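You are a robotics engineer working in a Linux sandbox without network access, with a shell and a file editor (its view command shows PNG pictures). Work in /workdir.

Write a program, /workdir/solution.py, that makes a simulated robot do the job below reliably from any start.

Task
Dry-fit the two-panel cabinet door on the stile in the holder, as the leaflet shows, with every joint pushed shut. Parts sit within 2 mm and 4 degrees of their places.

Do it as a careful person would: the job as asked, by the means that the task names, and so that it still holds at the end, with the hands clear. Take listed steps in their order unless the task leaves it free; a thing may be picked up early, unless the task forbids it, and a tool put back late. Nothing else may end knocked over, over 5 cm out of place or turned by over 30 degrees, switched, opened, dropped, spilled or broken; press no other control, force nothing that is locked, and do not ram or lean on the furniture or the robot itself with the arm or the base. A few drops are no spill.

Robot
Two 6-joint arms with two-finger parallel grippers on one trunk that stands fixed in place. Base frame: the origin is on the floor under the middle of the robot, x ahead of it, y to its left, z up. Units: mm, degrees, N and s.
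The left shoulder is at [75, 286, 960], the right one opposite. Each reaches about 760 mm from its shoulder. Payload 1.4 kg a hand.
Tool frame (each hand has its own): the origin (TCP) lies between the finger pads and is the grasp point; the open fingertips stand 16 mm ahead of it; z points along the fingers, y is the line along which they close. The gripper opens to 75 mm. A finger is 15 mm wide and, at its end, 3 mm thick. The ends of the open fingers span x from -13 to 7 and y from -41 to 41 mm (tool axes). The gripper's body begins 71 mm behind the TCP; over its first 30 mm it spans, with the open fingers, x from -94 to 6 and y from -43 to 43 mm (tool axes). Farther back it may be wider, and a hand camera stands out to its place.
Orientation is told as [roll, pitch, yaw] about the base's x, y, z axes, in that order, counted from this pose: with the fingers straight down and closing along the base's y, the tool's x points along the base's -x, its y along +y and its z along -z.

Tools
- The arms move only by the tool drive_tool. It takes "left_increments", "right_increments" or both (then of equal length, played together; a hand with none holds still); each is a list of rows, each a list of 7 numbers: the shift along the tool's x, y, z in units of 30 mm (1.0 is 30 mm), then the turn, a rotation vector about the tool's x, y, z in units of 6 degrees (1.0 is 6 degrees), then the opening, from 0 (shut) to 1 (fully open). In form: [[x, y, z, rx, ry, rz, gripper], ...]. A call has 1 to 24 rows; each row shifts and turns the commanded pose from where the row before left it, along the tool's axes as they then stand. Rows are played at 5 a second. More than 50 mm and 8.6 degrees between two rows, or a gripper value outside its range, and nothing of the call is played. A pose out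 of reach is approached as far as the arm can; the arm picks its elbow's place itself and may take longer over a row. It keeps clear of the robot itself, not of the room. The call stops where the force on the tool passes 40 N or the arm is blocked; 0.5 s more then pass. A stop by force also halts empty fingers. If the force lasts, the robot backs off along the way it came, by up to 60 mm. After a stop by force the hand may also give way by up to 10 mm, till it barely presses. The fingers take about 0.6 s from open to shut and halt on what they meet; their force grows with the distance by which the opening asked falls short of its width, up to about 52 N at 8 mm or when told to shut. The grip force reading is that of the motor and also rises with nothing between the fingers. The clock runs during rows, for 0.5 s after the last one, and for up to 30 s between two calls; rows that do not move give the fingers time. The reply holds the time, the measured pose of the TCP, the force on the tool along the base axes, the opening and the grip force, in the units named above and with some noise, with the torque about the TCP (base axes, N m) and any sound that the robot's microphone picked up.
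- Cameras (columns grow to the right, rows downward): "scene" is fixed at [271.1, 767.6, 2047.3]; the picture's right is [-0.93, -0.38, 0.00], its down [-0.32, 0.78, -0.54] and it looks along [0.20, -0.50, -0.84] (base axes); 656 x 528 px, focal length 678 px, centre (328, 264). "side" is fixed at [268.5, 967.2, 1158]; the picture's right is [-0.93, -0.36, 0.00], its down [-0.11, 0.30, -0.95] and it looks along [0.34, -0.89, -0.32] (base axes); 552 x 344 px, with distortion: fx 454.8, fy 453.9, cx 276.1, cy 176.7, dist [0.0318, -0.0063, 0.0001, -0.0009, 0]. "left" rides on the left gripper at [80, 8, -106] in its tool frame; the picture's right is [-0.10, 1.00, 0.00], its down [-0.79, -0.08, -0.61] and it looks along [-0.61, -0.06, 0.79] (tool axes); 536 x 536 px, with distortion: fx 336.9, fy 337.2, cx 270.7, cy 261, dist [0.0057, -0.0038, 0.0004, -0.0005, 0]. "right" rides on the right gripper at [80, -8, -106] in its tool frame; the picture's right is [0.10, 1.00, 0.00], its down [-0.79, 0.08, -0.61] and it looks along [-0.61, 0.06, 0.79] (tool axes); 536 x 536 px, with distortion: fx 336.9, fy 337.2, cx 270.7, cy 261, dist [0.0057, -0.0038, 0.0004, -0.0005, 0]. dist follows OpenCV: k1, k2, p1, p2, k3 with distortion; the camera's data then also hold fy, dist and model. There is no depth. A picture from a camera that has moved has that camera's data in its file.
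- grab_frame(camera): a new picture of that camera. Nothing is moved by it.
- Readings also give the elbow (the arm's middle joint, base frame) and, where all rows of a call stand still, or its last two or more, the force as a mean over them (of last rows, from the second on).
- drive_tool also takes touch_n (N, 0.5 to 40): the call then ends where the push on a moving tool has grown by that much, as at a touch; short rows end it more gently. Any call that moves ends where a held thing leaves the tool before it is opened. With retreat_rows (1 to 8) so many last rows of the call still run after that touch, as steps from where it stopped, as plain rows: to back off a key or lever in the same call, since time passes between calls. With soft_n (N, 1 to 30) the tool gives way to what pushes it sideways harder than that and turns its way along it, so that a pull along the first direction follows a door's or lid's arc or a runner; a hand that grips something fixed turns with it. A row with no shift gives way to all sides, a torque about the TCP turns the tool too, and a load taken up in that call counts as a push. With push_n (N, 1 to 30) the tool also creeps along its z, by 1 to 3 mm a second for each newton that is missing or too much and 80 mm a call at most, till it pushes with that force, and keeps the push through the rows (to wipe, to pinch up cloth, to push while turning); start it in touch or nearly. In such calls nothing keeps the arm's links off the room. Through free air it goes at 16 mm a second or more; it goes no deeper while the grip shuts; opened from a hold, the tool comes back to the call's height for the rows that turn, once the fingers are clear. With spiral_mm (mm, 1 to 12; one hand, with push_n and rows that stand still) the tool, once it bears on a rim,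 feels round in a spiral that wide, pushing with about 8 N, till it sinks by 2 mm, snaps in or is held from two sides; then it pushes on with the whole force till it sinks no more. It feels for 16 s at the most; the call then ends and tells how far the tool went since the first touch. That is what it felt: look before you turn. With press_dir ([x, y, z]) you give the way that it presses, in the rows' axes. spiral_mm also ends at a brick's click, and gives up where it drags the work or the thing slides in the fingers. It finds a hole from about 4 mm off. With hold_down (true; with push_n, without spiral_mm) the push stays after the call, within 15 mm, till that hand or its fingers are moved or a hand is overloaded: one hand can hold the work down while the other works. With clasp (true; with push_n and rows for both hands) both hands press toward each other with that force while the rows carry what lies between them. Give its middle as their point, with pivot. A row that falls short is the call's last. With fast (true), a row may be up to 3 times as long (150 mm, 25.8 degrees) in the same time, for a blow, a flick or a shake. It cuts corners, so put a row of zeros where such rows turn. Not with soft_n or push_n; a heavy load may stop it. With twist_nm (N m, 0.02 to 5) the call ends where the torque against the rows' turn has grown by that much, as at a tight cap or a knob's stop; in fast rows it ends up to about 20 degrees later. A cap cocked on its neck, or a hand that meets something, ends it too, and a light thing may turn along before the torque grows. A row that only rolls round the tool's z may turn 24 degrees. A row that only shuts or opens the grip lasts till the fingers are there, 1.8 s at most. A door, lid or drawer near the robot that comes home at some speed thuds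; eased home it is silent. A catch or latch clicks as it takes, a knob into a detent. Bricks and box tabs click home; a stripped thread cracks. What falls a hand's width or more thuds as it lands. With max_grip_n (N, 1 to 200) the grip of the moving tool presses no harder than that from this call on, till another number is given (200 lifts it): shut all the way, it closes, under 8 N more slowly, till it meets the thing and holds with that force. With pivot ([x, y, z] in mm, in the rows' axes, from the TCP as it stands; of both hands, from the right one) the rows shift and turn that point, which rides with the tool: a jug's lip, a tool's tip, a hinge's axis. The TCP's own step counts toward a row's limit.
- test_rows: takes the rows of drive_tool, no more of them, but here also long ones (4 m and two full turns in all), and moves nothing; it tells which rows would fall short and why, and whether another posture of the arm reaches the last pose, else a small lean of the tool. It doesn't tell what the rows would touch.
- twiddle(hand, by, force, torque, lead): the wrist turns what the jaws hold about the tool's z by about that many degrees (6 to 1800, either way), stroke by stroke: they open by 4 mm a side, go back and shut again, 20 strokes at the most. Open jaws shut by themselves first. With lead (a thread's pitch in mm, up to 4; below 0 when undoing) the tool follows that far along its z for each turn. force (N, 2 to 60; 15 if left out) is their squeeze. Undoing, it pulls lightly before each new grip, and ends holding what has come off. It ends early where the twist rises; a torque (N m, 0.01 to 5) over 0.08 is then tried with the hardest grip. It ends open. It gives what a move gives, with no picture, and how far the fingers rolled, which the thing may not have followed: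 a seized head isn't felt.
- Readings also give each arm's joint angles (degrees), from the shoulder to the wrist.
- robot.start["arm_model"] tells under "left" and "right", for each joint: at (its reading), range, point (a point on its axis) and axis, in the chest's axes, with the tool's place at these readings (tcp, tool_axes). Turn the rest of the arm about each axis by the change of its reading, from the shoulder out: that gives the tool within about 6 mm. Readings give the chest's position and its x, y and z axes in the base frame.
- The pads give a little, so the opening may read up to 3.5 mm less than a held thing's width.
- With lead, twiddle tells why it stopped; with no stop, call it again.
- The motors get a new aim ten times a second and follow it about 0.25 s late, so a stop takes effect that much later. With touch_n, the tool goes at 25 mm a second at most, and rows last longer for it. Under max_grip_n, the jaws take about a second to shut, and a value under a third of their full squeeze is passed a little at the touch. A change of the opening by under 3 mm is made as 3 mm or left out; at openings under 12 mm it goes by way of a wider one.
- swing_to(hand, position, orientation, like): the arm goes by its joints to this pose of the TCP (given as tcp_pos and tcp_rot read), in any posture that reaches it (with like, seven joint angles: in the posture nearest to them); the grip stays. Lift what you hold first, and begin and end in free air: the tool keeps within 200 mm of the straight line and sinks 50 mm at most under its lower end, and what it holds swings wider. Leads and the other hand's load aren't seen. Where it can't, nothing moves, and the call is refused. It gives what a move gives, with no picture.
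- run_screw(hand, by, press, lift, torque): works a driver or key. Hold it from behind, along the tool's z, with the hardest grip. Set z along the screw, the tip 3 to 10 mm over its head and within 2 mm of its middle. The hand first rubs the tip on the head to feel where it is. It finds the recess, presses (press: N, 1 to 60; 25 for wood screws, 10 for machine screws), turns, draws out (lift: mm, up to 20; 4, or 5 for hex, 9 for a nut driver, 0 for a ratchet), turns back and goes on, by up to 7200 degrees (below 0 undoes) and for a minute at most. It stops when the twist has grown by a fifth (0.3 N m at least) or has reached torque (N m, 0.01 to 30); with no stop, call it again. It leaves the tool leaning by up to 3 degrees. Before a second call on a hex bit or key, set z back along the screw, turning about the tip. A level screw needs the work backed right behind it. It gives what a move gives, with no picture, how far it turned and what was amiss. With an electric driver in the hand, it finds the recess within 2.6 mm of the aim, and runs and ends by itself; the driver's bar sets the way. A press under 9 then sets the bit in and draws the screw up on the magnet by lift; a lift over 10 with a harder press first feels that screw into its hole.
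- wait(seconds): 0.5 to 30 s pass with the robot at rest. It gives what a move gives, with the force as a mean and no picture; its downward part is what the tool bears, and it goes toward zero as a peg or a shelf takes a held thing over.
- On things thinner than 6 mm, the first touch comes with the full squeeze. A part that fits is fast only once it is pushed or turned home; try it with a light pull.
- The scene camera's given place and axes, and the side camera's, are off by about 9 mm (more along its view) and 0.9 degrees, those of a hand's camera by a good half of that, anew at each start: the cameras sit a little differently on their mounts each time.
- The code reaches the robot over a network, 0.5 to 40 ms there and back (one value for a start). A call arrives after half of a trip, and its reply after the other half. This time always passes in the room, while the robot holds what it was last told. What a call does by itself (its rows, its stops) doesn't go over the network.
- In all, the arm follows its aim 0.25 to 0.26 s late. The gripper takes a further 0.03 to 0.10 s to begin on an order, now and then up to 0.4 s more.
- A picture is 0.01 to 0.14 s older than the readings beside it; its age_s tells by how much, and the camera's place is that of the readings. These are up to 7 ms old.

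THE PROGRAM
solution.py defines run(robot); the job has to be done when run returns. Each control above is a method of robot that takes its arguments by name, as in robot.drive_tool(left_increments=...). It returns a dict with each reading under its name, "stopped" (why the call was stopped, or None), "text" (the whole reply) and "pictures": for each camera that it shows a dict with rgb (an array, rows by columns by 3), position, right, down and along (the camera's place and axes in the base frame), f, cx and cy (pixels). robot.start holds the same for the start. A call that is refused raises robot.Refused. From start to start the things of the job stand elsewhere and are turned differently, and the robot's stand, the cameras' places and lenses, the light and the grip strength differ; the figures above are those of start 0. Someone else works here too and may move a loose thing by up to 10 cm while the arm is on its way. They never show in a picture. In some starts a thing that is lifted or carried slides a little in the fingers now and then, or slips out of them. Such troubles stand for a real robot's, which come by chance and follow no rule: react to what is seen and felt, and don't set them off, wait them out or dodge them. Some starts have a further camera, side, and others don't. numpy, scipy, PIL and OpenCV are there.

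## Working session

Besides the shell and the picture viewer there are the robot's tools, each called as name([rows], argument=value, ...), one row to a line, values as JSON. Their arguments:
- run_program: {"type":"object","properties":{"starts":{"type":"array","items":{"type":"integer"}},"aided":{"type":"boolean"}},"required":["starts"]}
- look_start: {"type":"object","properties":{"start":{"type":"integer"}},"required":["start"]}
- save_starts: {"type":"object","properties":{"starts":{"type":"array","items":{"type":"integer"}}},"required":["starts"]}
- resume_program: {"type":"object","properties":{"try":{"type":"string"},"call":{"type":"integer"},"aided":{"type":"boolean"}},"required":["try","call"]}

Start 0 reads:
clock: 0.0
left_tcp_pos: [265.3, 67.8, 983.4]
left_tcp_rot: [0.5, 0.0, 0.0]
left_wrist_force: [-0.2, -0.1, -0.6]
left_wrist_torque: [-0.03, -0.01, 0.02]
left_grip_width: 75.0
left_grip_force: 0.1
left_joint angles: [43.1, 15.4, 0.0, 86.3, 78.7, 90.4, 43.2]
left_elbow: [126.0, 238.0, 1215.1]
right_tcp_pos: [223.2, -500.3, 1033.2]
right_tcp_rot: [-0.7, 0.1, -0.1]
right_wrist_force: [0.8, 0.1, -0.3]
right_wrist_torque: [-0.02, 0.01, 0.01]
right_grip_width: 75.0
right_grip_force: 0.0
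right_joint angles: [-43.7, 4.2, 0.0, 88.1, 87.2, 90.6, -43.6]
right_elbow: [87.9, -326.9, 1222.9]
chest position: [-0.1, 0.0, 959.9]
chest axes: [[1.0, -0.0004, 0.0], [0.0004, 1.0, 0.0], [0.0, 0.0, 1.0]]
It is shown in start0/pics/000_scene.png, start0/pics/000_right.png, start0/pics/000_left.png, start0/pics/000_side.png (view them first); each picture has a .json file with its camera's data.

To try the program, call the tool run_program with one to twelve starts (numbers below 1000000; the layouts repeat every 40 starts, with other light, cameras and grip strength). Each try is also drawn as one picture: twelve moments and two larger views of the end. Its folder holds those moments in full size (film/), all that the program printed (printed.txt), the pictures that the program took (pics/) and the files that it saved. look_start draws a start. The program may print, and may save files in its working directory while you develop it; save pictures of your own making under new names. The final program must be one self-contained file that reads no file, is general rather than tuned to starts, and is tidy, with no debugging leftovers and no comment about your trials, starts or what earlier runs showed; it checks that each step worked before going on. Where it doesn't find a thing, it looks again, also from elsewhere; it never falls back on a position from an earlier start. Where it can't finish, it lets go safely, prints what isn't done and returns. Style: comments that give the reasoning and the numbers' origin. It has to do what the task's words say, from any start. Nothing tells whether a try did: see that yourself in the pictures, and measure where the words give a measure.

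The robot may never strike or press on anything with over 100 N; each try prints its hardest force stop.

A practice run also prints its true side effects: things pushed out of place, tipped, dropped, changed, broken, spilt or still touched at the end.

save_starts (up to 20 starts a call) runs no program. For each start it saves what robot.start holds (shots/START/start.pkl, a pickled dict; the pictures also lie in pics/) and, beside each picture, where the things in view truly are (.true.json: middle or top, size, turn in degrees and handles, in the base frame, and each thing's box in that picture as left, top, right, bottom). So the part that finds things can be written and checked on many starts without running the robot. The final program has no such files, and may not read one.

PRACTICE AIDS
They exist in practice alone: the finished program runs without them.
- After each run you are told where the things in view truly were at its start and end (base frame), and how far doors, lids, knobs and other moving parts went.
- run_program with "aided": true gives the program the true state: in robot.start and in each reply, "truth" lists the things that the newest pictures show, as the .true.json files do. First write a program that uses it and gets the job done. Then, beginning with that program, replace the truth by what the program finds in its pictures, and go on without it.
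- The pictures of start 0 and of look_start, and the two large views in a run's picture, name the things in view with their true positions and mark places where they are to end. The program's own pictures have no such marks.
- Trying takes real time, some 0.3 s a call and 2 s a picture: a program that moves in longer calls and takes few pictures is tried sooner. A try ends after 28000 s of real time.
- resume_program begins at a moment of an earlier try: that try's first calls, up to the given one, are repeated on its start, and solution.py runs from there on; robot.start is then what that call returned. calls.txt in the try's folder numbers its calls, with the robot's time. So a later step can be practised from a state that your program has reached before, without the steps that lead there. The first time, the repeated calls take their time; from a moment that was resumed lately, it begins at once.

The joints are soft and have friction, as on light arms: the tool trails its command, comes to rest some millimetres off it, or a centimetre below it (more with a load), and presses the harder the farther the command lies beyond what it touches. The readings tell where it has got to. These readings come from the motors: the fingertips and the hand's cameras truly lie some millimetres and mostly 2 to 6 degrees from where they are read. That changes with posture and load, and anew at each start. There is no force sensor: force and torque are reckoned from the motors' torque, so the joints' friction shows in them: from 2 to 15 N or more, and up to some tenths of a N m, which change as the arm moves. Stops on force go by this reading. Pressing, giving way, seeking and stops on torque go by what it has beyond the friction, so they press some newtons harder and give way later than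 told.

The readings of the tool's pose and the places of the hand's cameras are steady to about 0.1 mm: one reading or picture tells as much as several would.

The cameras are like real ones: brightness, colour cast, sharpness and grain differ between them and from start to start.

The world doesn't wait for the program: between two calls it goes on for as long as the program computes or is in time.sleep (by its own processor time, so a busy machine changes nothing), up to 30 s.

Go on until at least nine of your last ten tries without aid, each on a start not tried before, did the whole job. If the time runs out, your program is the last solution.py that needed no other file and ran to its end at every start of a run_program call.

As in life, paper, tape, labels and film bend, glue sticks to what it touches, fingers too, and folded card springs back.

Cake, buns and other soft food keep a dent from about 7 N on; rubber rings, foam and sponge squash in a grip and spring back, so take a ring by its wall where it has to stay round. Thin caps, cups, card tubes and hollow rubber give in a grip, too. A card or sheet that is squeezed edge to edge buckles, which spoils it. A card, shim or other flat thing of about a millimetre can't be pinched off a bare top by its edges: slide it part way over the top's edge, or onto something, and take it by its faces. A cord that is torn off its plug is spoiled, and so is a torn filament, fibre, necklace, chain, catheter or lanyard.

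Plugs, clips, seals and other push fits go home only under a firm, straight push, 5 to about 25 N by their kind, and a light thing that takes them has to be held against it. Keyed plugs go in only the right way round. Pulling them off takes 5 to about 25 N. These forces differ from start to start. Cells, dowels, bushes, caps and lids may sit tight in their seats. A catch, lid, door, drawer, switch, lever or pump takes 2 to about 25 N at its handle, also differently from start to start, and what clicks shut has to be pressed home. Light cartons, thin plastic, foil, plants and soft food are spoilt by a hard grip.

```bash
cd /workdir; ls -laR . | head -60; for f in start0/pics/*.json; do echo $f; cat $f; echo; done; nproc; python3 -V; pip list 2>/dev/null
```

```text
.:
total 16
drwxr-xr-x  4 agent agent 4096 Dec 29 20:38 .
drwxr-xr-x 22 root  root  4096 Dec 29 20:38 ..
drwxr-xr-x  2 agent agent 4096 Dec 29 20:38 pics
drwxr-xr-x  3 agent agent 4096 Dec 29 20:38 start0

./pics:
total 8
drwxr-xr-x 2 agent agent 4096 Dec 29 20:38 .
drwxr-xr-x 4 agent agent 4096 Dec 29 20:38 ..

./start0:
total 12
drwxr-xr-x 3 agent agent 4096 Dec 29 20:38 .
drwxr-xr-x 4 agent agent 4096 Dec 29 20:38 ..
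drwxr-xr-x 2 agent agent 4096 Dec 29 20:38 pics

./start0/pics:
total 1620
drwxr-xr-x 2 agent agent   4096 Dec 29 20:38 .
drwxr-xr-x 3 agent agent   4096 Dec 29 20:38 ..
-rw-r--r-- 1 agent agent    275 Jan  1  1970 000_left.json
-rw-r--r-- 1 agent agent 352828 Jan  1  1970 000_left.png
-rw-r--r-- 1 agent agent    277 Jan  1  1970 000_right.json
-rw-r--r-- 1 agent agent 360080 Jan  1  1970 000_right.png
-rw-r--r-- 1 agent agent    196 Jan  1  1970 000_scene.json
-rw-r--r-- 1 agent agent 590635 Jan  1  1970 000_scene.png
-rw-r--r-- 1 agent agent    274 Jan  1  1970 000_side.json
-rw-r--r-- 1 agent agent 323583 Jan  1  1970 000_side.png
start0/pics/000_left.json
{"position": [186.5, 74.3, 1088.9], "right": [0.0951, 0.9955, 0.0092], "down": [0.7863, -0.0807, 0.6125], "along": [0.6104, -0.0511, -0.7904], "f": 336.9, "cx": 270.7, "cy": 261.0, "fy": 337.2, "dist": [0.0057, -0.0038, 0.0004, -0.0005, 0], "model": "radial", "age_s": 0.067}
start0/pics/000_right.json
{"position": [143.8, -506.6, 1139.5], "right": [-0.0979, 0.9951, -0.0124], "down": [0.7872, 0.0851, 0.6107], "along": [0.6088, 0.0501, -0.7918], "f": 336.9, "cx": 270.7, "cy": 261.0, "fy": 337.2, "dist": [0.0057, -0.0038, 0.0004, -0.0005, 0], "model": "radial", "age_s": 0.084}
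start0/pics/000_scene.json
{"position": [271.1, 767.6, 2047.3], "right": [-0.9264, -0.3766, 0.0], "down": [-0.3165, 0.7786, -0.5419], "along": [0.2041, -0.502, -0.8404], "f": 678.2, "cx": 328.0, "cy": 264.0, "age_s": 0.085}
start0/pics/000_side.json
{"position": [268.5, 967.2, 1158.0], "right": [-0.934, -0.3573, 0.0], "down": [-0.1138, 0.2974, -0.948], "along": [0.3387, -0.8854, -0.3184], "f": 454.8, "cx": 276.1, "cy": 176.7, "fy": 453.9, "dist": [0.0318, -0.0063, 0.0001, -0.0009, 0], "model": "radial", "age_s": 0.087}
2
Python 3.13.15
```

View /workdir/start0/pics/000_scene.png

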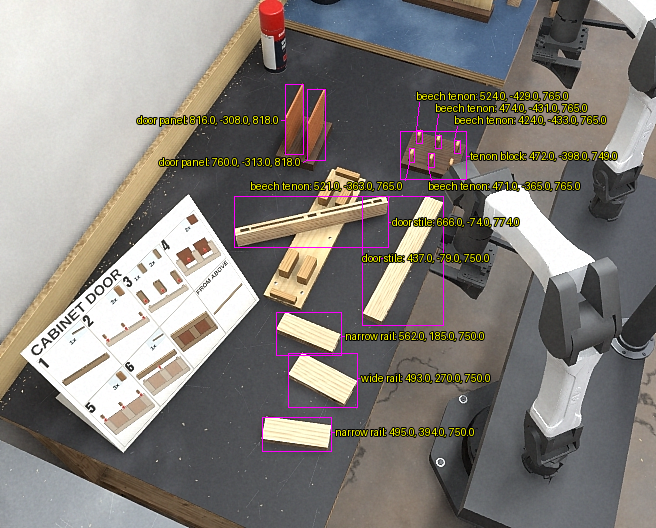

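View /workdir/start0/pics/000_right.png

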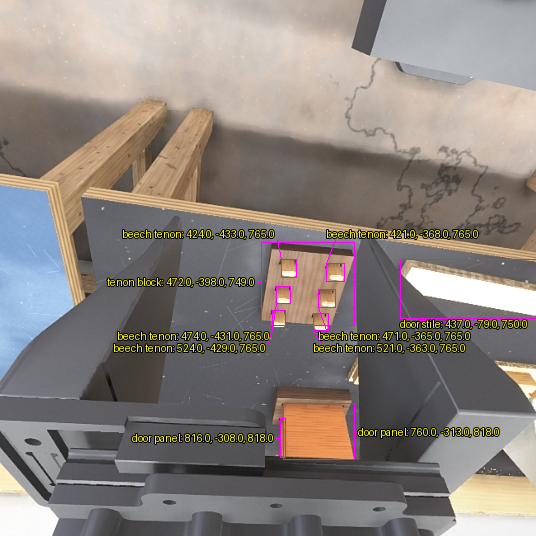

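View /workdir/start0/pics/000_left.png

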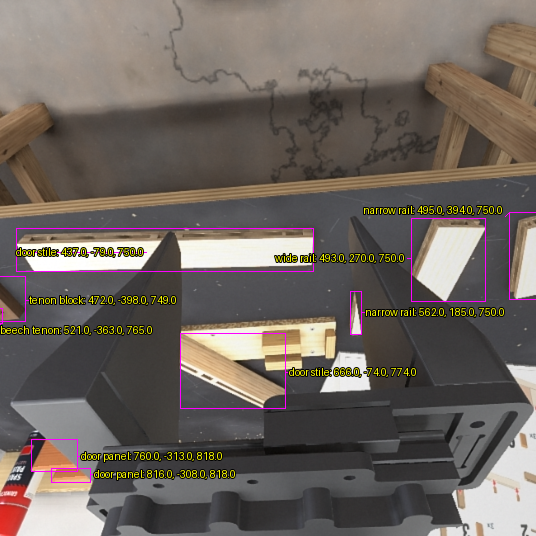

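View /workdir/start0/pics/000_side.png

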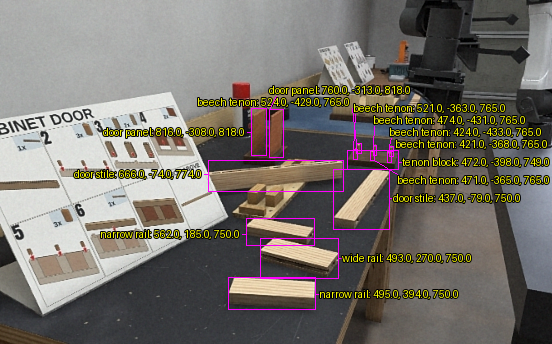

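save_starts(starts=[0,1,2,3,4,5,6,7,8,9,10,11,12,13,14,15,16,17,18,19])

```text
shots/0: start.pkl, pics/000_scene.true.json, pics/000_right.true.json, pics/000_left.true.json, pics/000_side.true.json
shots/1: start.pkl, pics/000_scene.true.json, pics/000_right.true.json, pics/000_left.true.json, pics/000_side.true.json
shots/2: start.pkl, pics/000_scene.true.json, pics/000_right.true.json, pics/000_left.true.json, pics/000_side.true.json
shots/3: start.pkl, pics/000_scene.true.json, pics/000_right.true.json, pics/000_left.true.json, pics/000_side.true.json
shots/4: start.pkl, pics/000_scene.true.json, pics/000_right.true.json, pics/000_left.true.json, pics/000_side.true.json
shots/5: start.pkl, pics/000_scene.true.json, pics/000_right.true.json, pics/000_left.true.json, pics/000_side.true.json
shots/6: start.pkl, pics/000_scene.true.json, pics/000_right.true.json, pics/000_left.true.json, pics/000_side.true.json
shots/7: start.pkl, pics/000_scene.true.json, pics/000_right.true.json, pics/000_left.true.json, pics/000_side.true.json
shots/8: start.pkl, pics/000_scene.true.json, pics/000_right.true.json, pics/000_left.true.json, pics/000_side.true.json
shots/9: start.pkl, pics/000_scene.true.json, pics/000_right.true.json, pics/000_left.true.json, pics/000_side.true.json
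shots/10: start.pkl, pics/000_scene.true.json, pics/000_right.true.json, pics/000_left.true.json, pics/000_side.true.json
shots/11: start.pkl, pics/000_scene.true.json, pics/000_right.true.json, pics/000_left.true.json, pics/000_side.true.json
shots/12: start.pkl, pics/000_scene.true.json, pics/000_right.true.json, pics/000_left.true.json, pics/000_side.true.json
shots/13: start.pkl, pics/000_scene.true.json, pics/000_right.true.json, pics/000_left.true.json, pics/000_side.true.json
shots/14: start.pkl, pics/000_scene.true.json, pics/000_right.true.json, pics/000_left.true.json, pics/000_side.true.json
shots/15: start.pkl, pics/000_scene.true.json, pics/000_right.true.json, pics/000_left.true.json, pics/000_side.true.json
shots/16: start.pkl, pics/000_scene.true.json, pics/000_right.true.json, pics/000_left.true.json, pics/000_side.true.json
shots/17: start.pkl, pics/000_scene.true.json, pics/000_right.true.json, pics/000_left.true.json, pics/000_side.true.json
shots/18: start.pkl, pics/000_scene.true.json, pics/000_right.true.json, pics/000_left.true.json, pics/000_side.true.json
shots/19: start.pkl, pics/000_scene.true.json, pics/000_right.true.json, pics/000_left.true.json, pics/000_side.true.json
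```

look_start(start=1)

```text
clock: 0.0
left_tcp_pos: [307.2, 132.1, 984.2]
left_tcp_rot: [0.1, -0.1, -0.1]
left_wrist_force: [0.3, -0.2, -0.1]
left_wrist_torque: [0.0, -0.02, 0.02]
left_grip_width: 75.1
left_grip_force: 0.1
left_joint angles: [30.1, 14.0, 0.0, 87.8, 78.1, 90.2, 30.0]
left_elbow: [133.0, 257.9, 1216.0]
right_tcp_pos: [251.5, -475.7, 983.3]
right_tcp_rot: [-0.9, 0.0, -0.1]
right_wrist_force: [0.1, -0.6, -0.3]
right_wrist_torque: [-0.05, 0.0, 0.01]
right_grip_width: 75.1
right_grip_force: 0.1
right_joint angles: [-36.3, 4.2, 0.0, 99.4, 75.8, 90.7, -36.3]
right_elbow: [92.0, -323.1, 1223.0]
chest position: [0.2, -0.1, 960.0]
chest axes: [[1.0, -0.0004, 0.0], [0.0004, 1.0, 0.0], [0.0, 0.0, 1.0]]
pictures: runs/002_start1/pics/000_scene.png, runs/002_start1/pics/000_right.png, runs/002_start1/pics/000_left.png, runs/002_start1/pics/000_side.png
```

```bash
cd /workdir; ls shots/0 shots/0/pics; cat shots/0/pics/000_scene.true.json; echo; python3 -c "
import pickle
d=pickle.load(open('shots/0/start.pkl','rb'))
for k,v in d.items():
    if k=='pictures':
        for c,p in v.items(): print(c,{a:(b.shape if hasattr(b,'shape') and a=='rgb' else b) for a,b in p.items()})
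    else: print(k,repr(v))
"; python3 -c "
import numpy,scipy,cv2,PIL;print(numpy.__version__,scipy.__version__,cv2.__version__,PIL.__version__)"; python3 -c "import matplotlib"; python3 -c "import torch"; python3 -c "import sklearn"; free -g; which gcc g++
```

```text
shots/0:
pics
start.pkl

shots/0/pics:
000_left.json
000_left.png
000_left.true.json
000_right.json
000_right.png
000_right.true.json
000_scene.json
000_scene.png
000_scene.true.json
000_side.json
000_side.png
000_side.true.json
{"time_s": 0.0, "things": [{"name": "door stile", "centre": [437.0, -79.0, 750.0], "size": [360.0, 20.0, 45.0], "yaw": -94.0, "tilt": 90, "foot_top_z": [740.0, 760.0], "box": [362, 196, 443, 325]}, {"name": "narrow rail", "centre": [562.0, 185.0, 750.0], "size": [45.0, 20.0, 130.0], "yaw": -91.0, "tilt": 90, "foot_top_z": [740.0, 760.0], "box": [276, 312, 341, 355]}, {"name": "wide rail", "centre": [493.0, 270.0, 750.0], "size": [56.0, 20.0, 130.0], "yaw": -96.0, "tilt": 90, "foot_top_z": [740.0, 760.0], "box": [288, 353, 357, 407]}, {"name": "narrow rail", "centre": [495.0, 394.0, 750.0], "size": [45.0, 20.0, 130.0], "yaw": -75.0, "tilt": 90, "foot_top_z": [740.0, 760.0], "box": [262, 417, 331, 451]}, {"name": "beech tenon", "centre": [421.0, -368.0, 765.0], "size": [20.0, 8.0, 39.0], "yaw": -87.0, "tilt": 0, "foot_top_z": [746.0, 785.0]}, {"name": "beech tenon", "centre": [424.0, -433.0, 765.0], "size": [20.0, 8.0, 39.0], "yaw": -87.0, "tilt": 0, "foot_top_z": [746.0, 785.0], "box": [454, 140, 460, 153]}, {"name": "beech tenon", "centre": [471.0, -365.0, 765.0], "size": [20.0, 8.0, 39.0], "yaw": -87.0, "tilt": 0, "foot_top_z": [746.0, 785.0], "box": [428, 153, 434, 167]}, {"name": "beech tenon", "centre": [474.0, -431.0, 765.0], "size": [20.0, 8.0, 39.0], "yaw": -87.0, "tilt": 0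, "foot_top_z": [746.0, 785.0], "box": [435, 135, 441, 148]}, {"name": "beech tenon", "centre": [521.0, -363.0, 765.0], "size": [20.0, 8.0, 39.0], "yaw": -87.0, "tilt": 0, "foot_top_z": [746.0, 785.0], "box": [409, 148, 414, 162]}, {"name": "beech tenon", "centre": [524.0, -429.0, 765.0], "size": [20.0, 8.0, 39.0], "yaw": -87.0, "tilt": 0, "foot_top_z": [746.0, 785.0], "box": [416, 130, 422, 143]}, {"name": "door panel", "centre": [760.0, -313.0, 818.0], "size": [121.0, 6.0, 144.0], "yaw": -86.0, "tilt": 2, "foot_top_z": [746.0, 891.0], "box": [307, 89, 325, 160]}, {"name": "door panel", "centre": [816.0, -308.0, 818.0], "size": [121.0, 6.0, 144.0], "yaw": -86.0, "tilt": 2, "foot_top_z": [746.0, 891.0], "box": [285, 84, 303, 154]}, {"name": "door stile", "centre": [666.0, -74.0, 774.0], "size": [360.0, 20.0, 45.0], "yaw": 38.0, "tilt": 0, "foot_top_z": [752.0, 797.0], "box": [234, 196, 388, 247]}, {"name": "tenon block", "centre": [472.0, -398.0, 749.0], "size": [116.0, 140.0, 18.0], "yaw": -87.0, "tilt": 0, "foot_top_z": [740.0, 758.0], "box": [400, 131, 466, 179]}]}
stopped None
text 'clock: 0.0\nleft_tcp_pos: [265.3, 67.8, 983.4]\nleft_tcp_rot: [0.5, 0.0, 0.0]\nleft_wrist_force: [-0.2, -0.1, -0.6]\nleft_wrist_torque: [-0.03, -0.01, 0.02]\nleft_grip_width: 75.0\nleft_grip_force: 0.1\nleft_joint angles: [43.1, 15.4, 0.0, 86.3, 78.7, 90.4, 43.2]\nleft_elbow: [126.0, 238.0, 1215.1]\nright_tcp_pos: [223.2, -500.3, 1033.2]\nright_tcp_rot: [-0.7, 0.1, -0.1]\nright_wrist_force: [0.8, 0.1, -0.3]\nright_wrist_torque: [-0.02, 0.01, 0.01]\nright_grip_width: 75.0\nright_grip_force: 0.0\nright_joint angles: [-43.7, 4.2, 0.0, 88.1, 87.2, 90.6, -43.6]\nright_elbow: [87.9, -326.9, 1222.9]\nchest position: [-0.1, 0.0, 959.9]\nchest axes: [[1.0, -0.0004, 0.0], [0.0004, 1.0, 0.0], [0.0,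 0.0, 1.0]]'
clock 0.0
left_tcp_pos [265.3, 67.8, 983.4]
left_tcp_rot [0.5, 0.0, 0.0]
left_wrist_force [-0.2, -0.1, -0.6]
left_wrist_torque [-0.03, -0.01, 0.02]
left_grip_width 75.0
left_grip_force 0.1
left_joint angles [43.1, 15.4, 0.0, 86.3, 78.7, 90.4, 43.2]
left_elbow [126.0, 238.0, 1215.1]
right_tcp_pos [223.2, -500.3, 1033.2]
right_tcp_rot [-0.7, 0.1, -0.1]
right_wrist_force [0.8, 0.1, -0.3]
right_wrist_torque [-0.02, 0.01, 0.01]
right_grip_width 75.0
right_grip_force 0.0
right_joint angles [-43.7, 4.2, 0.0, 88.1, 87.2, 90.6, -43.6]
right_elbow [87.9, -326.9, 1222.9]
chest position [-0.1, 0.0, 959.9]
chest axes [[1.0, -0.0004, 0.0], [0.0004, 1.0, 0.0], [0.0, 0.0, 1.0]]
scene {'position': array([ 271.1,  767.6, 2047.3]), 'right': array([-0.9264, -0.3766,  0.    ]), 'down': array([-0.3165,  0.7786, -0.5419]), 'along': array([ 0.2041, -0.502 , -0.8404]), 'f': 678.2, 'cx': 328.0, 'cy': 264.0, 'age_s': 0.085, 'rgb': (528, 656, 3)}
right {'position': array([ 143.8, -506.6, 1139.5]), 'right': array([-0.0979,  0.9951, -0.0124]), 'down': array([0.7872, 0.0851, 0.6107]), 'along': array([ 0.6088,  0.0501, -0.7918]), 'f': 336.9, 'cx': 270.7, 'cy': 261.0, 'fy': 337.2, 'dist': array([ 0.0057, -0.0038,  0.0004, -0.0005,  0.    ]), 'model': 'radial', 'age_s': 0.084, 'rgb': (536, 536, 3)}
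left {'position': array([ 186.5,   74.3, 1088.9]), 'right': array([0.0951, 0.9955, 0.0092]), 'down': array([ 0.7863, -0.0807,  0.6125]), 'along': array([ 0.6104, -0.0511, -0.7904]), 'f': 336.9, 'cx': 270.7, 'cy': 261.0, 'fy': 337.2, 'dist': array([ 0.0057, -0.0038,  0.0004, -0.0005,  0.    ]), 'model': 'radial', 'age_s': 0.067, 'rgb': (536, 536, 3)}
side {'position': array([ 268.5,  967.2, 1158. ]), 'right': array([-0.934 , -0.3573,  0.    ]), 'down': array([-0.1138,  0.2974, -0.948 ]), 'along': array([ 0.3387, -0.8854, -0.3184]), 'f': 454.8, 'cx': 276.1, 'cy': 176.7, 'fy': 453.9, 'dist': array([ 0.0318, -0.0063,  0.0001, -0.0009,  0.    ]), 'model': 'radial', 'age_s': 0.087, 'rgb': (344, 552, 3)}
arm_model {'left': {'at': [43.15, 15.38, 0.0, 86.3, 78.65, 90.38, 43.2], 'range': [[-148.0, 173.0], [-88.0, 118.0], [0.0, 0.0], [2.0, 175.0], [-88.0, 88.0], [2.0, 178.0], [-118.0, 118.0]], 'point': [[60.0, 300.0, -40.9], [74.6, 286.3, 0.0], [74.6, 286.3, 0.0], [125.7, 238.4, 254.5], [309.6, 66.0, 263.7], [338.1, 39.3, 189.5], [309.3, 66.7, 154.4]], 'axis': [[0.0, 0.0, -1.0], [0.6839, 0.7296, 0.0], [0.0, 0.0, 0.0], [0.6839, 0.7296, 0.0], [0.6839, 0.7296, 0.0], [0.7296, -0.6839, -0.0057], [-0.0004, -0.0088, 1.0]], 'slides': [False, False, False, False, False, False, False], 'tcp': [265.3, 67.8, 23.4], 'tool_axes': [[-1.0, -0.001, -0.0004], [-0.001, 1.0, 0.0088], [0.0004, 0.0088, -1.0]]}, 'right': {'at': [-43.68, 4.19, 0.0, 88.14, 87.24, 90.58, -43.63], 'range': [[-148.0, 173.0], [-88.0, 118.0], [0.0, 0.0], [2.0, 175.0], [-88.0, 88.0], [2.0, 178.0], [-118.0, 118.0]], 'point': [[60.0, -300.0, -40.9], [74.5, -313.8, 0.0], [74.5, -313.8, 0.0], [88.4, -327.1, 263.3], [267.2, -497.9, 313.3], [296.2, -525.5, 239.6], [267.6, -498.7, 204.0]], 'axis': [[0.0, 0.0, 1.0], [0.6906, 0.7232, 0.0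], [0.0, 0.0, 0.0], [0.6906, 0.7232, 0.0], [0.6906, 0.7232, 0.0], [-0.7232, 0.6906, -0.0076], [-0.0015, -0.0126, -0.9999]], 'slides': [False, False, False, False, False, False, False], 'tcp': [223.4, -500.3, 73.1], 'tool_axes': [[-1.0, 0.0009, 0.0015], [0.0008, 0.9999, -0.0126], [-0.0015, -0.0126, -0.9999]]}}
2.3.5 1.16.1 4.12.0 12.3.0
               total        used        free      shared  buff/cache   available
Mem:               3           0           3           0           0           3
Swap:              0           0           0Traceback (most recent call last):
  File "<string>", line 1, in <module>
    import matplotlib
ModuleNotFoundError: No module named 'matplotlib'
Traceback (most recent call last):
  File "<string>", line 1, in <module>
    import torch
ModuleNotFoundError: No module named 'torch'
Traceback (most recent call last):
  File "<string>", line 1, in <module>
    import sklearn
ModuleNotFoundError: No module named 'sklearn'
which: no gcc in (/usr/local/sbin:/usr/local/bin:/usr/sbin:/usr/bin:/sbin:/bin)
which: no g++ in (/usr/local/sbin:/usr/local/bin:/usr/sbin:/usr/bin:/sbin:/bin)
```

View /workdir/runs/002_start1/pics/000_scene.png

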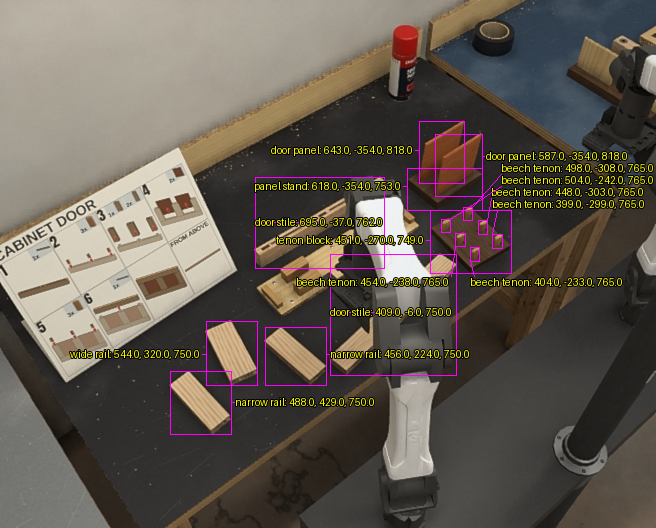

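```bash
cd /workdir; mkdir -p dev; cat > dev/tab.py <<'E'
import json,pickle,sys,glob,os
for s in range(int(sys.argv[1]),int(sys.argv[2])):
    d=pickle.load(open(f'shots/{s}/start.pkl','rb'))
    th={}
    for f in glob.glob(f'shots/{s}/pics/*.true.json'):
        for t in json.load(open(f))['things']:
            th[(t['name'],tuple(t['centre']))]=t
    print('== start',s,[c for c in ('scene','side') if c in d], d['scene']['position'],d['scene']['f'],d['scene']['rgb'].shape, d['left']['rgb'].shape,d['left']['f'], d['chest position'])
    for k in sorted(th):
        t=th[k]
        if t['name']=='beech tenon': continue
        print('  ',t['name'],t['centre'],t['size'],t['yaw'],t['tilt'],t['foot_top_z'], {a:b for a,b in t.items() if a not in('name','centre','size','yaw','tilt','foot_top_z','box')} or '')
    print('   tenons',sum(1 for k in th if k[0]=='beech tenon'))
E
python3 dev/tab.py 0 20
python3 - <<'E'
import cv2,pickle,numpy as np
for part in range(2):
    ims=[]
    for s in range(part*9,part*9+9):
        d=pickle.load(open(f'/workdir/shots/{s}/start.pkl','rb'))
        im=cv2.resize(d['scene']['rgb'][:,:,::-1],(656,528)); cv2.putText(im,str(s),(5,25),0,1,(0,0,255),2); ims.append(im)
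    cv2.imwrite(f'/workdir/dev/mos{part}.png',np.vstack([np.hstack(ims[i:i+3]) for i in (0,3,6)]))
E
```

```text
Traceback (most recent call last):
  File "/workdir/dev/tab.py", line 8, in <module>
    print('== start',s,[c for c in ('scene','side') if c in d], d['scene']['position'],d['scene']['f'],d['scene']['rgb'].shape, d['left']['rgb'].shape,d['left']['f'], d['chest position'])
                                                                ~^^^^^^^^^
KeyError: 'scene'
Traceback (most recent call last):
  File "<stdin>", line 6, in <module>
KeyError: 'scene'
```

View /workdir/dev/mos0.png

```text
The path /workdir/dev/mos0.png does not exist. Please provide a valid path.
```

```bash
cd /workdir; sed -i "s/d=pickle.load(open(f'shots\/{s}\/start.pkl','rb'))/d=pickle.load(open(f'shots\/{s}\/start.pkl','rb')); d.update(d['pictures'])/" dev/tab.py
python3 dev/tab.py 0 20
python3 - <<'E'
import cv2,pickle,numpy as np
for part in range(2):
    ims=[]
    for s in range(part*9,part*9+9):
        d=pickle.load(open(f'/workdir/shots/{s}/start.pkl','rb'))['pictures']
        im=cv2.resize(d['scene']['rgb'][:,:,::-1],(656,528)); cv2.putText(im,str(s),(5,25),0,1,(0,0,255),2); ims.append(im)
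    cv2.imwrite(f'/workdir/dev/mos{part}.png',np.vstack([np.hstack(ims[i:i+3]) for i in (0,3,6)]))
E
```

```text
== start 0 ['scene', 'side'] [ 271.1  767.6 2047.3] 678.2 (528, 656, 3) (536, 536, 3) 336.9 [-0.1, 0.0, 959.9]
   door panel [760.0, -313.0, 818.0] [121.0, 6.0, 144.0] -86.0 2 [746.0, 891.0] 
   door panel [816.0, -308.0, 818.0] [121.0, 6.0, 144.0] -86.0 2 [746.0, 891.0] 
   door stile [437.0, -79.0, 750.0] [360.0, 20.0, 45.0] -94.0 90 [740.0, 760.0] 
   door stile [666.0, -74.0, 774.0] [360.0, 20.0, 45.0] 38.0 0 [752.0, 797.0] 
   narrow rail [495.0, 394.0, 750.0] [45.0, 20.0, 130.0] -75.0 90 [740.0, 760.0] 
   narrow rail [562.0, 185.0, 750.0] [45.0, 20.0, 130.0] -91.0 90 [740.0, 760.0] 
   tenon block [472.0, -398.0, 749.0] [116.0, 140.0, 18.0] -87.0 0 [740.0, 758.0] 
   wide rail [493.0, 270.0, 750.0] [56.0, 20.0, 130.0] -96.0 90 [740.0, 760.0] 
   tenons 6
== start 1 ['scene', 'side'] [-186.2  642.  2011.6] 725.3 (528, 656, 3) (536, 536, 3) 336.9 [0.2, -0.1, 960.0]
   door panel [587.0, -354.0, 818.0] [121.0, 6.0, 144.0] -90.0 2 [746.0, 891.0] 
   door panel [643.0, -354.0, 818.0] [121.0, 6.0, 144.0] -90.0 2 [746.0, 891.0] 
   door stile [409.0, -6.0, 750.0] [360.0, 20.0, 45.0] -82.0 90 [740.0, 760.0] 
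   door stile [695.0, -37.0, 762.0] [360.0, 20.0, 45.0] -91.0 0 [740.0, 785.0] 
   narrow rail [456.0, 224.0, 750.0] [45.0, 20.0, 130.0] -83.0 90 [740.0, 760.0] 
   narrow rail [488.0, 429.0, 750.0] [45.0, 20.0, 130.0] -86.0 90 [740.0, 760.0] 
   panel stand [618.0, -354.0, 753.0] [150.0, 100.0, 26.0] -90.0 0 [740.0, 766.0] 
   tenon block [451.0, -270.0, 749.0] [116.0, 140.0, 18.0] -95.0 0 [740.0, 758.0] 
   wide rail [544.0, 320.0, 750.0] [56.0, 20.0, 130.0] -101.0 90 [740.0, 760.0] 
   tenons 6
== start 2 ['scene', 'side'] [ 346.9  679.4 1666.2] 521.4 (528, 656, 3) (536, 536, 3) 336.9 [-0.0, 0.1, 960.1]
   door panel [652.0, -315.0, 818.0] [121.0, 6.0, 144.0] -111.0 2 [746.0, 891.0] 
   door panel [704.0, -334.0, 818.0] [121.0, 6.0, 144.0] -111.0 2 [746.0, 891.0] 
   door stile [373.0, -102.0, 750.0] [360.0, 20.0, 45.0] -91.0 90 [740.0, 760.0] 
   door stile [617.0, -134.0, 773.0] [360.0, 20.0, 45.0] -160.0 4 [740.0, 806.0] 
   narrow rail [396.0, 347.0, 750.0] [45.0, 20.0, 130.0] -108.0 90 [740.0, 760.0] 
   narrow rail [433.0, 140.0, 750.0] [45.0, 20.0, 130.0] -105.0 90 [740.0, 760.0] 
   panel stand [681.0, -325.0, 753.0] [150.0, 100.0, 26.0] -111.0 0 [740.0, 766.0] 
   tenon block [424.0, -387.0, 749.0] [116.0, 140.0, 18.0] -70.0 0 [740.0, 758.0] 
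   wide rail [431.0, 231.0, 750.0] [56.0, 20.0, 130.0] -96.0 90 [740.0, 760.0] 
   tenons 6
== start 3 ['scene', 'side'] [ 508.8 -853.  1440.7] 583.4 (528, 656, 3) (536, 536, 3) 336.9 [0.1, 0.1, 960.0]
   door panel [592.0, -376.0, 818.0] [121.0, 6.0, 144.0] -127.0 2 [746.0, 891.0] 
   door panel [637.0, -410.0, 818.0] [121.0, 6.0, 144.0] -127.0 2 [746.0, 891.0] 
   door stile [334.0, -107.0, 750.0] [360.0, 20.0, 45.0] -86.0 90 [740.0, 760.0] 
   door stile [569.0, 3.0, 762.0] [360.0, 20.0, 45.0] 86.0 0 [740.0, 785.0] 
   narrow rail [369.0, 363.0, 750.0] [45.0, 20.0, 130.0] -99.0 90 [740.0, 760.0] 
   narrow rail [412.0, 181.0, 750.0] [45.0, 20.0, 130.0] -81.0 90 [740.0, 760.0] 
   panel stand [617.0, -395.0, 753.0] [150.0, 100.0, 26.0] -127.0 0 [740.0, 766.0] 
   tenon block [370.0, -418.0, 749.0] [116.0, 140.0, 18.0] -77.0 0 [740.0, 758.0] 
   wide rail [356.0, 275.0, 750.0] [56.0, 20.0, 130.0] -99.0 90 [740.0, 760.0] 
   tenons 6
== start 4 ['scene', 'side'] [ 363.1 -589.9 1740.6] 563.6 (528, 656, 3) (536, 536, 3) 336.9 [-0.0, 0.2, 960.0]
   door panel [578.0, -239.0, 818.0] [121.0, 6.0, 144.0] -96.0 2 [746.0, 891.0] 
   door panel [634.0, -245.0, 818.0] [121.0, 6.0, 144.0] -96.0 2 [746.0, 891.0] 
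   door stile [365.0, 111.0, 750.0] [360.0, 20.0, 45.0] -92.0 90 [740.0, 760.0] 
   door stile [578.0, 53.0, 774.0] [360.0, 20.0, 45.0] -53.0 0 [752.0, 797.0] 
   narrow rail [423.0, 523.0, 750.0] [45.0, 20.0, 130.0] -113.0 90 [740.0, 760.0] 
   narrow rail [484.0, 319.0, 750.0] [45.0, 20.0, 130.0] -71.0 90 [740.0, 760.0] 
   tenon block [427.0, -253.0, 749.0] [116.0, 140.0, 18.0] -102.0 0 [740.0, 758.0] 
   wide rail [373.0, 409.0, 750.0] [56.0, 20.0, 130.0] -89.0 90 [740.0, 760.0] 
   tenons 6
== start 5 ['scene', 'side'] [ 366.8  733.8 1593.2] 566.9 (528, 656, 3) (536, 536, 3) 336.9 [0.1, -0.1, 960.0]
   door panel [646.0, -363.0, 818.0] [121.0, 6.0, 144.0] -79.0 2 [746.0, 891.0] 
   door panel [701.0, -352.0, 818.0] [121.0, 6.0, 144.0] -79.0 2 [746.0, 891.0] 
   door stile [433.0, -93.0, 750.0] [360.0, 20.0, 45.0] -90.0 90 [740.0, 760.0] 
   door stile [587.0, -35.0, 774.0] [360.0, 20.0, 45.0] 126.0 0 [752.0, 797.0] 
   narrow rail [440.0, 172.0, 750.0] [45.0, 20.0, 130.0] -96.0 90 [740.0, 760.0] 
   narrow rail [559.0, 406.0, 750.0] [45.0, 20.0, 130.0] -97.0 90 [740.0, 760.0] 
   panel stand [677.0, -357.0, 753.0] [150.0, 100.0, 26.0] -79.0 0 [740.0, 766.0] 
   tenon block [447.0, -396.0, 749.0] [116.0, 140.0, 18.0] -126.0 0 [740.0, 758.0] 
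   wide rail [434.0, 273.0, 750.0] [56.0, 20.0, 130.0] -97.0 90 [740.0, 760.0] 
   tenons 6
== start 6 ['scene', 'side'] [ 141.4  563.5 1775.3] 538.7 (528, 656, 3) (536, 536, 3) 336.9 [0.0, 0.0, 960.1]
   door panel [661.0, -270.0, 818.0] [121.0, 6.0, 144.0] -90.0 2 [746.0, 891.0] 
   door panel [717.0, -270.0, 818.0] [121.0, 6.0, 144.0] -90.0 2 [746.0, 891.0] 
   door stile [440.0, 58.0, 750.0] [360.0, 20.0, 45.0] -93.0 90 [740.0, 760.0] 
   door stile [719.0, 164.0, 762.0] [360.0, 20.0, 45.0] 88.0 0 [740.0, 785.0] 
   narrow rail [480.0, 320.0, 750.0] [45.0, 20.0, 130.0] -78.0 90 [740.0, 760.0] 
   narrow rail [502.0, 500.0, 750.0] [45.0, 20.0, 130.0] -94.0 90 [740.0, 760.0] 
   tenon block [484.0, -251.0, 749.0] [116.0, 140.0, 18.0] -85.0 0 [740.0, 758.0] 
   wide rail [510.0, 423.0, 750.0] [56.0, 20.0, 130.0] -84.0 90 [740.0, 760.0] 
   tenons 6
== start 7 ['scene', 'side'] [ 403.2 -787.  1524.5] 592.9 (528, 656, 3) (536, 536, 3) 336.9 [-0.1, -0.0, 959.9]
   door panel [680.0, -214.0, 818.0] [121.0, 6.0, 144.0] -129.0 2 [746.0, 891.0] 
   door panel [724.0, -249.0, 818.0] [121.0, 6.0, 144.0] -129.0 2 [746.0, 891.0] 
   door stile [384.0, 4.0, 750.0] [360.0, 20.0, 45.0] -88.0 90 [740.0, 760.0] 
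   door stile [639.0, 50.0, 774.0] [360.0, 20.0, 45.0] 38.0 0 [752.0, 797.0] 
   narrow rail [431.0, 239.0, 750.0] [45.0, 20.0, 130.0] -102.0 90 [740.0, 760.0] 
   narrow rail [550.0, 488.0, 750.0] [45.0, 20.0, 130.0] -61.0 90 [740.0, 760.0] 
   tenon block [494.0, -295.0, 749.0] [116.0, 140.0, 18.0] -73.0 0 [740.0, 758.0] 
   wide rail [513.0, 370.0, 750.0] [56.0, 20.0, 130.0] -81.0 90 [740.0, 760.0] 
   tenons 6
== start 8 ['scene', 'side'] [ 387.5  795.  1497. ] 565.3 (528, 656, 3) (536, 536, 3) 336.9 [0.2, -0.1, 960.0]
   door panel [539.0, -377.0, 818.0] [121.0, 6.0, 144.0] -94.0 2 [746.0, 891.0] 
   door panel [595.0, -380.0, 818.0] [121.0, 6.0, 144.0] -94.0 2 [746.0, 891.0] 
   door stile [385.0, -37.0, 750.0] [360.0, 20.0, 45.0] -93.0 90 [740.0, 760.0] 
   door stile [540.0, -73.0, 774.0] [360.0, 20.0, 45.0] 57.0 0 [752.0, 797.0] 
   narrow rail [395.0, 189.0, 750.0] [45.0, 20.0, 130.0] -88.0 90 [740.0, 760.0] 
   narrow rail [424.0, 389.0, 750.0] [45.0, 20.0, 130.0] -104.0 90 [740.0, 760.0] 
   panel stand [570.0, -379.0, 753.0] [150.0, 100.0, 26.0] -94.0 0 [740.0, 766.0] 
   tenon block [379.0, -339.0, 749.0] [116.0, 140.0, 18.0] -87.0 0 [740.0, 758.0] 
   wide rail [461.0, 275.0, 750.0] [56.0, 20.0, 130.0] -104.0 90 [740.0, 760.0] 
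   tenons 6
== start 9 ['scene', 'side'] [ 137.8  619.7 1786.3] 548.3 (528, 656, 3) (536, 536, 3) 336.9 [-0.1, 0.1, 960.0]
   door panel [601.0, -294.0, 818.0] [121.0, 6.0, 144.0] -122.0 2 [746.0, 891.0] 
   door panel [648.0, -323.0, 818.0] [121.0, 6.0, 144.0] -122.0 2 [746.0, 891.0] 
   door stile [371.0, 41.0, 750.0] [360.0, 20.0, 45.0] -78.0 90 [740.0, 760.0] 
   door stile [638.0, 96.0, 762.0] [360.0, 20.0, 45.0] -78.0 0 [740.0, 785.0] 
   narrow rail [395.0, 280.0, 750.0] [45.0, 20.0, 130.0] -97.0 90 [740.0, 760.0] 
   narrow rail [516.0, 490.0, 750.0] [45.0, 20.0, 130.0] -101.0 90 [740.0, 760.0] 
   tenon block [432.0, -266.0, 749.0] [116.0, 140.0, 18.0] -88.0 0 [740.0, 758.0] 
   wide rail [409.0, 369.0, 750.0] [56.0, 20.0, 130.0] -101.0 90 [740.0, 760.0] 
   tenons 6
== start 10 ['scene', 'side'] [ 565.8  802.5 1667.9] 478.7 (528, 656, 3) (536, 536, 3) 336.9 [0.0, -0.1, 960.0]
   door panel [675.0, -217.0, 818.0] [121.0, 6.0, 144.0] -88.0 2 [746.0, 891.0] 
   door panel [731.0, -216.0, 818.0] [121.0, 6.0, 144.0] -88.0 2 [746.0, 891.0] 
   door stile [343.0, 134.0, 762.0] [360.0, 20.0, 45.0] -91.0 0 [740.0, 785.0] 
   door stile [462.0, 114.0, 750.0] [360.0, 20.0, 45.0] -91.0 90 [740.0, 760.0] 
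   narrow rail [471.0, 339.0, 750.0] [45.0, 20.0, 130.0] -84.0 90 [740.0, 760.0] 
   narrow rail [552.0, 557.0, 750.0] [45.0, 20.0, 130.0] -112.0 90 [740.0, 760.0] 
   tenon block [452.0, -215.0, 749.0] [116.0, 140.0, 18.0] -112.0 0 [740.0, 758.0] 
   wide rail [487.0, 417.0, 750.0] [56.0, 20.0, 130.0] -94.0 90 [740.0, 760.0] 
   tenons 6
== start 11 ['scene', 'side'] [ -26.6  509.3 1754.8] 475.3 (528, 656, 3) (536, 536, 3) 336.9 [0.0, 0.1, 959.9]
   door panel [650.0, -252.0, 818.0] [121.0, 6.0, 144.0] -123.0 2 [746.0, 891.0] 
   door panel [697.0, -282.0, 818.0] [121.0, 6.0, 144.0] -123.0 2 [746.0, 891.0] 
   door stile [411.0, 77.0, 750.0] [360.0, 20.0, 45.0] -80.0 90 [740.0, 760.0] 
   door stile [656.0, 15.0, 773.0] [360.0, 20.0, 45.0] -55.0 6 [740.0, 807.0] 
   narrow rail [449.0, 354.0, 750.0] [45.0, 20.0, 130.0] -81.0 90 [740.0, 760.0] 
   narrow rail [531.0, 530.0, 750.0] [45.0, 20.0, 130.0] -114.0 90 [740.0, 760.0] 
   tenon block [454.0, -258.0, 749.0] [116.0, 140.0, 18.0] -77.0 0 [740.0, 758.0] 
   wide rail [532.0, 434.0, 750.0] [56.0, 20.0, 130.0] -91.0 90 [740.0, 760.0] 
   tenons 6
== start 12 ['scene', 'side'] [ 247.4  918.1 1448.9] 564.0 (528, 656, 3) (536, 536, 3) 336.9 [-0.1, -0.2, 960.0]
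   door panel [579.0, -355.0, 818.0] [121.0, 6.0, 144.0] -126.0 2 [746.0, 891.0] 
   door panel [625.0, -388.0, 818.0] [121.0, 6.0, 144.0] -126.0 2 [746.0, 891.0] 
   door stile [347.0, -42.0, 750.0] [360.0, 20.0, 45.0] -94.0 90 [740.0, 760.0] 
   door stile [596.0, -23.0, 774.0] [360.0, 20.0, 45.0] 150.0 4 [740.0, 809.0] 
   narrow rail [378.0, 446.0, 750.0] [45.0, 20.0, 130.0] -97.0 90 [740.0, 760.0] 
   narrow rail [410.0, 225.0, 750.0] [45.0, 20.0, 130.0] -85.0 90 [740.0, 760.0] 
   tenon block [422.0, -335.0, 749.0] [116.0, 140.0, 18.0] -96.0 0 [740.0, 758.0] 
   wide rail [423.0, 324.0, 750.0] [56.0, 20.0, 130.0] -89.0 90 [740.0, 760.0] 
   tenons 6
== start 13 ['scene', 'side'] [-388.8  819.8 2283.4] 725.3 (528, 656, 3) (536, 536, 3) 336.9 [-0.0, -0.0, 960.0]
   door panel [563.0, -263.0, 818.0] [121.0, 6.0, 144.0] -81.0 2 [746.0, 891.0] 
   door panel [618.0, -254.0, 818.0] [121.0, 6.0, 144.0] -81.0 2 [746.0, 891.0] 
   door stile [381.0, 99.0, 750.0] [360.0, 20.0, 45.0] -86.0 90 [740.0, 760.0] 
   door stile [629.0, 26.0, 772.0] [360.0, 20.0, 45.0] 134.0 4 [740.0, 804.0] 
   narrow rail [400.0, 321.0, 750.0] [45.0, 20.0, 130.0] -89.0 90 [740.0, 760.0] 
   narrow rail [454.0, 567.0, 750.0] [45.0, 20.0, 130.0] -110.0 90 [740.0, 760.0] 
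   panel stand [593.0, -258.0, 753.0] [150.0, 100.0, 26.0] -81.0 0 [740.0, 766.0] 
   tenon block [426.0, -218.0, 749.0] [116.0, 140.0, 18.0] -115.0 0 [740.0, 758.0] 
   wide rail [456.0, 420.0, 750.0] [56.0, 20.0, 130.0] -81.0 90 [740.0, 760.0] 
   tenons 6
== start 14 ['scene', 'side'] [ 367.1  806.8 1672.7] 492.0 (528, 656, 3) (536, 536, 3) 336.9 [-0.2, -0.1, 960.1]
   door panel [625.0, -224.0, 818.0] [121.0, 6.0, 144.0] -82.0 2 [746.0, 891.0] 
   door panel [680.0, -216.0, 818.0] [121.0, 6.0, 144.0] -82.0 2 [746.0, 891.0] 
   door stile [539.0, 69.0, 750.0] [360.0, 20.0, 45.0] -88.0 90 [740.0, 760.0] 
   door stile [806.0, -200.0, 762.0] [360.0, 20.0, 45.0] 75.0 0 [740.0, 785.0] 
   narrow rail [472.0, 319.0, 750.0] [45.0, 20.0, 130.0] -71.0 90 [740.0, 760.0] 
   narrow rail [628.0, 565.0, 750.0] [45.0, 20.0, 130.0] -115.0 90 [740.0, 760.0] 
   tenon block [495.0, -234.0, 749.0] [116.0, 140.0, 18.0] -106.0 0 [740.0, 758.0] 
   wide rail [522.0, 420.0, 750.0] [56.0, 20.0, 130.0] -94.0 90 [740.0, 760.0] 
   tenons 6
== start 15 ['scene', 'side'] [ 375.8  905.8 1450.9] 604.4 (528, 656, 3) (536, 536, 3) 336.9 [0.0, 0.1, 959.9]
   door panel [662.0, -397.0, 818.0] [121.0, 6.0, 144.0] -103.0 2 [746.0, 891.0] 
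   door panel [716.0, -410.0, 818.0] [121.0, 6.0, 144.0] -103.0 2 [746.0, 891.0] 
   door stile [384.0, -83.0, 750.0] [360.0, 20.0, 45.0] -88.0 90 [740.0, 760.0] 
   door stile [630.0, -64.0, 774.0] [360.0, 20.0, 45.0] 31.0 0 [752.0, 797.0] 
   narrow rail [482.0, 190.0, 750.0] [45.0, 20.0, 130.0] -80.0 90 [740.0, 760.0] 
   narrow rail [537.0, 389.0, 750.0] [45.0, 20.0, 130.0] -101.0 90 [740.0, 760.0] 
   tenon block [528.0, -384.0, 749.0] [116.0, 140.0, 18.0] -89.0 0 [740.0, 758.0] 
   wide rail [473.0, 278.0, 750.0] [56.0, 20.0, 130.0] -80.0 90 [740.0, 760.0] 
   tenons 6
== start 16 ['scene', 'side'] [ 821.   826.4 1479.8] 485.1 (528, 656, 3) (536, 536, 3) 336.9 [0.1, -0.1, 960.1]
   door panel [585.0, -352.0, 818.0] [121.0, 6.0, 144.0] -108.0 2 [746.0, 891.0] 
   door panel [639.0, -369.0, 818.0] [121.0, 6.0, 144.0] -108.0 2 [746.0, 891.0] 
   door stile [346.0, -47.0, 750.0] [360.0, 20.0, 45.0] -82.0 90 [740.0, 760.0] 
   door stile [564.0, 41.0, 762.0] [360.0, 20.0, 45.0] -94.0 0 [740.0, 785.0] 
   narrow rail [345.0, 226.0, 750.0] [45.0, 20.0, 130.0] -85.0 90 [740.0, 760.0] 
   narrow rail [379.0, 412.0, 750.0] [45.0, 20.0, 130.0] -83.0 90 [740.0, 760.0] 
   panel stand [615.0, -361.0, 753.0] [150.0, 100.0, 26.0] -108.0 0 [740.0, 766.0] 
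   tenon block [395.0, -361.0, 749.0] [116.0, 140.0, 18.0] -112.0 0 [740.0, 758.0] 
   wide rail [431.0, 309.0, 750.0] [56.0, 20.0, 130.0] -91.0 90 [740.0, 760.0] 
   tenons 6
== start 17 ['scene', 'side'] [ 614.4 -967.  1811.6] 725.3 (528, 656, 3) (536, 536, 3) 336.9 [-0.1, 0.0, 960.0]
   door panel [715.0, -245.0, 818.0] [121.0, 6.0, 144.0] -83.0 2 [746.0, 891.0] 
   door panel [770.0, -238.0, 818.0] [121.0, 6.0, 144.0] -83.0 2 [746.0, 891.0] 
   door stile [499.0, 83.0, 750.0] [360.0, 20.0, 45.0] -98.0 90 [740.0, 760.0] 
   door stile [647.0, 90.0, 774.0] [360.0, 20.0, 45.0] -90.0 0 [752.0, 797.0] 
   narrow rail [516.0, 341.0, 750.0] [45.0, 20.0, 130.0] -89.0 90 [740.0, 760.0] 
   narrow rail [573.0, 519.0, 750.0] [45.0, 20.0, 130.0] -79.0 90 [740.0, 760.0] 
   tenon block [509.0, -210.0, 749.0] [116.0, 140.0, 18.0] -85.0 0 [740.0, 758.0] 
   wide rail [510.0, 415.0, 750.0] [56.0, 20.0, 130.0] -93.0 90 [740.0, 760.0] 
   tenons 6
== start 18 ['scene', 'side'] [ 240.3 -858.  1438.4] 587.5 (528, 656, 3) (536, 536, 3) 336.9 [-0.0, -0.2, 960.0]
   door panel [557.0, -417.0, 818.0] [121.0, 6.0, 144.0] -98.0 2 [746.0, 891.0] 
   door panel [612.0, -425.0, 818.0] [121.0, 6.0, 144.0] -98.0 2 [746.0, 891.0] 
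   door stile [334.0, -87.0, 750.0] [360.0, 20.0, 45.0] -85.0 90 [740.0, 760.0] 
   door stile [584.0, -95.0, 772.0] [360.0, 20.0, 45.0] -177.0 3 [740.0, 804.0] 
   narrow rail [372.0, 138.0, 750.0] [45.0, 20.0, 130.0] -88.0 90 [740.0, 760.0] 
   narrow rail [464.0, 321.0, 750.0] [45.0, 20.0, 130.0] -83.0 90 [740.0, 760.0] 
   tenon block [409.0, -451.0, 749.0] [116.0, 140.0, 18.0] -73.0 0 [740.0, 758.0] 
   wide rail [444.0, 217.0, 750.0] [56.0, 20.0, 130.0] -101.0 90 [740.0, 760.0] 
   tenons 6
== start 19 ['scene', 'side'] [ 900.9 -763.3 2022.6] 719.4 (528, 656, 3) (536, 536, 3) 336.9 [0.1, -0.2, 960.1]
   door panel [698.0, -300.0, 818.0] [121.0, 6.0, 144.0] -112.0 2 [746.0, 891.0] 
   door panel [750.0, -321.0, 818.0] [121.0, 6.0, 144.0] -112.0 2 [746.0, 891.0] 
   door stile [417.0, 56.0, 750.0] [360.0, 20.0, 45.0] -78.0 90 [740.0, 760.0] 
   door stile [651.0, 71.0, 774.0] [360.0, 20.0, 45.0] 36.0 4 [740.0, 808.0] 
   narrow rail [502.0, 299.0, 750.0] [45.0, 20.0, 130.0] -77.0 90 [740.0, 760.0] 
   narrow rail [570.0, 482.0, 750.0] [45.0, 20.0, 130.0] -104.0 90 [740.0, 760.0] 
   tenon block [508.0, -316.0, 749.0] [116.0, 140.0, 18.0] -89.0 0 [740.0, 758.0] 
   wide rail [493.0, 385.0, 750.0] [56.0, 20.0, 130.0] -92.0 90 [740.0, 760.0] 
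   tenons 6
```

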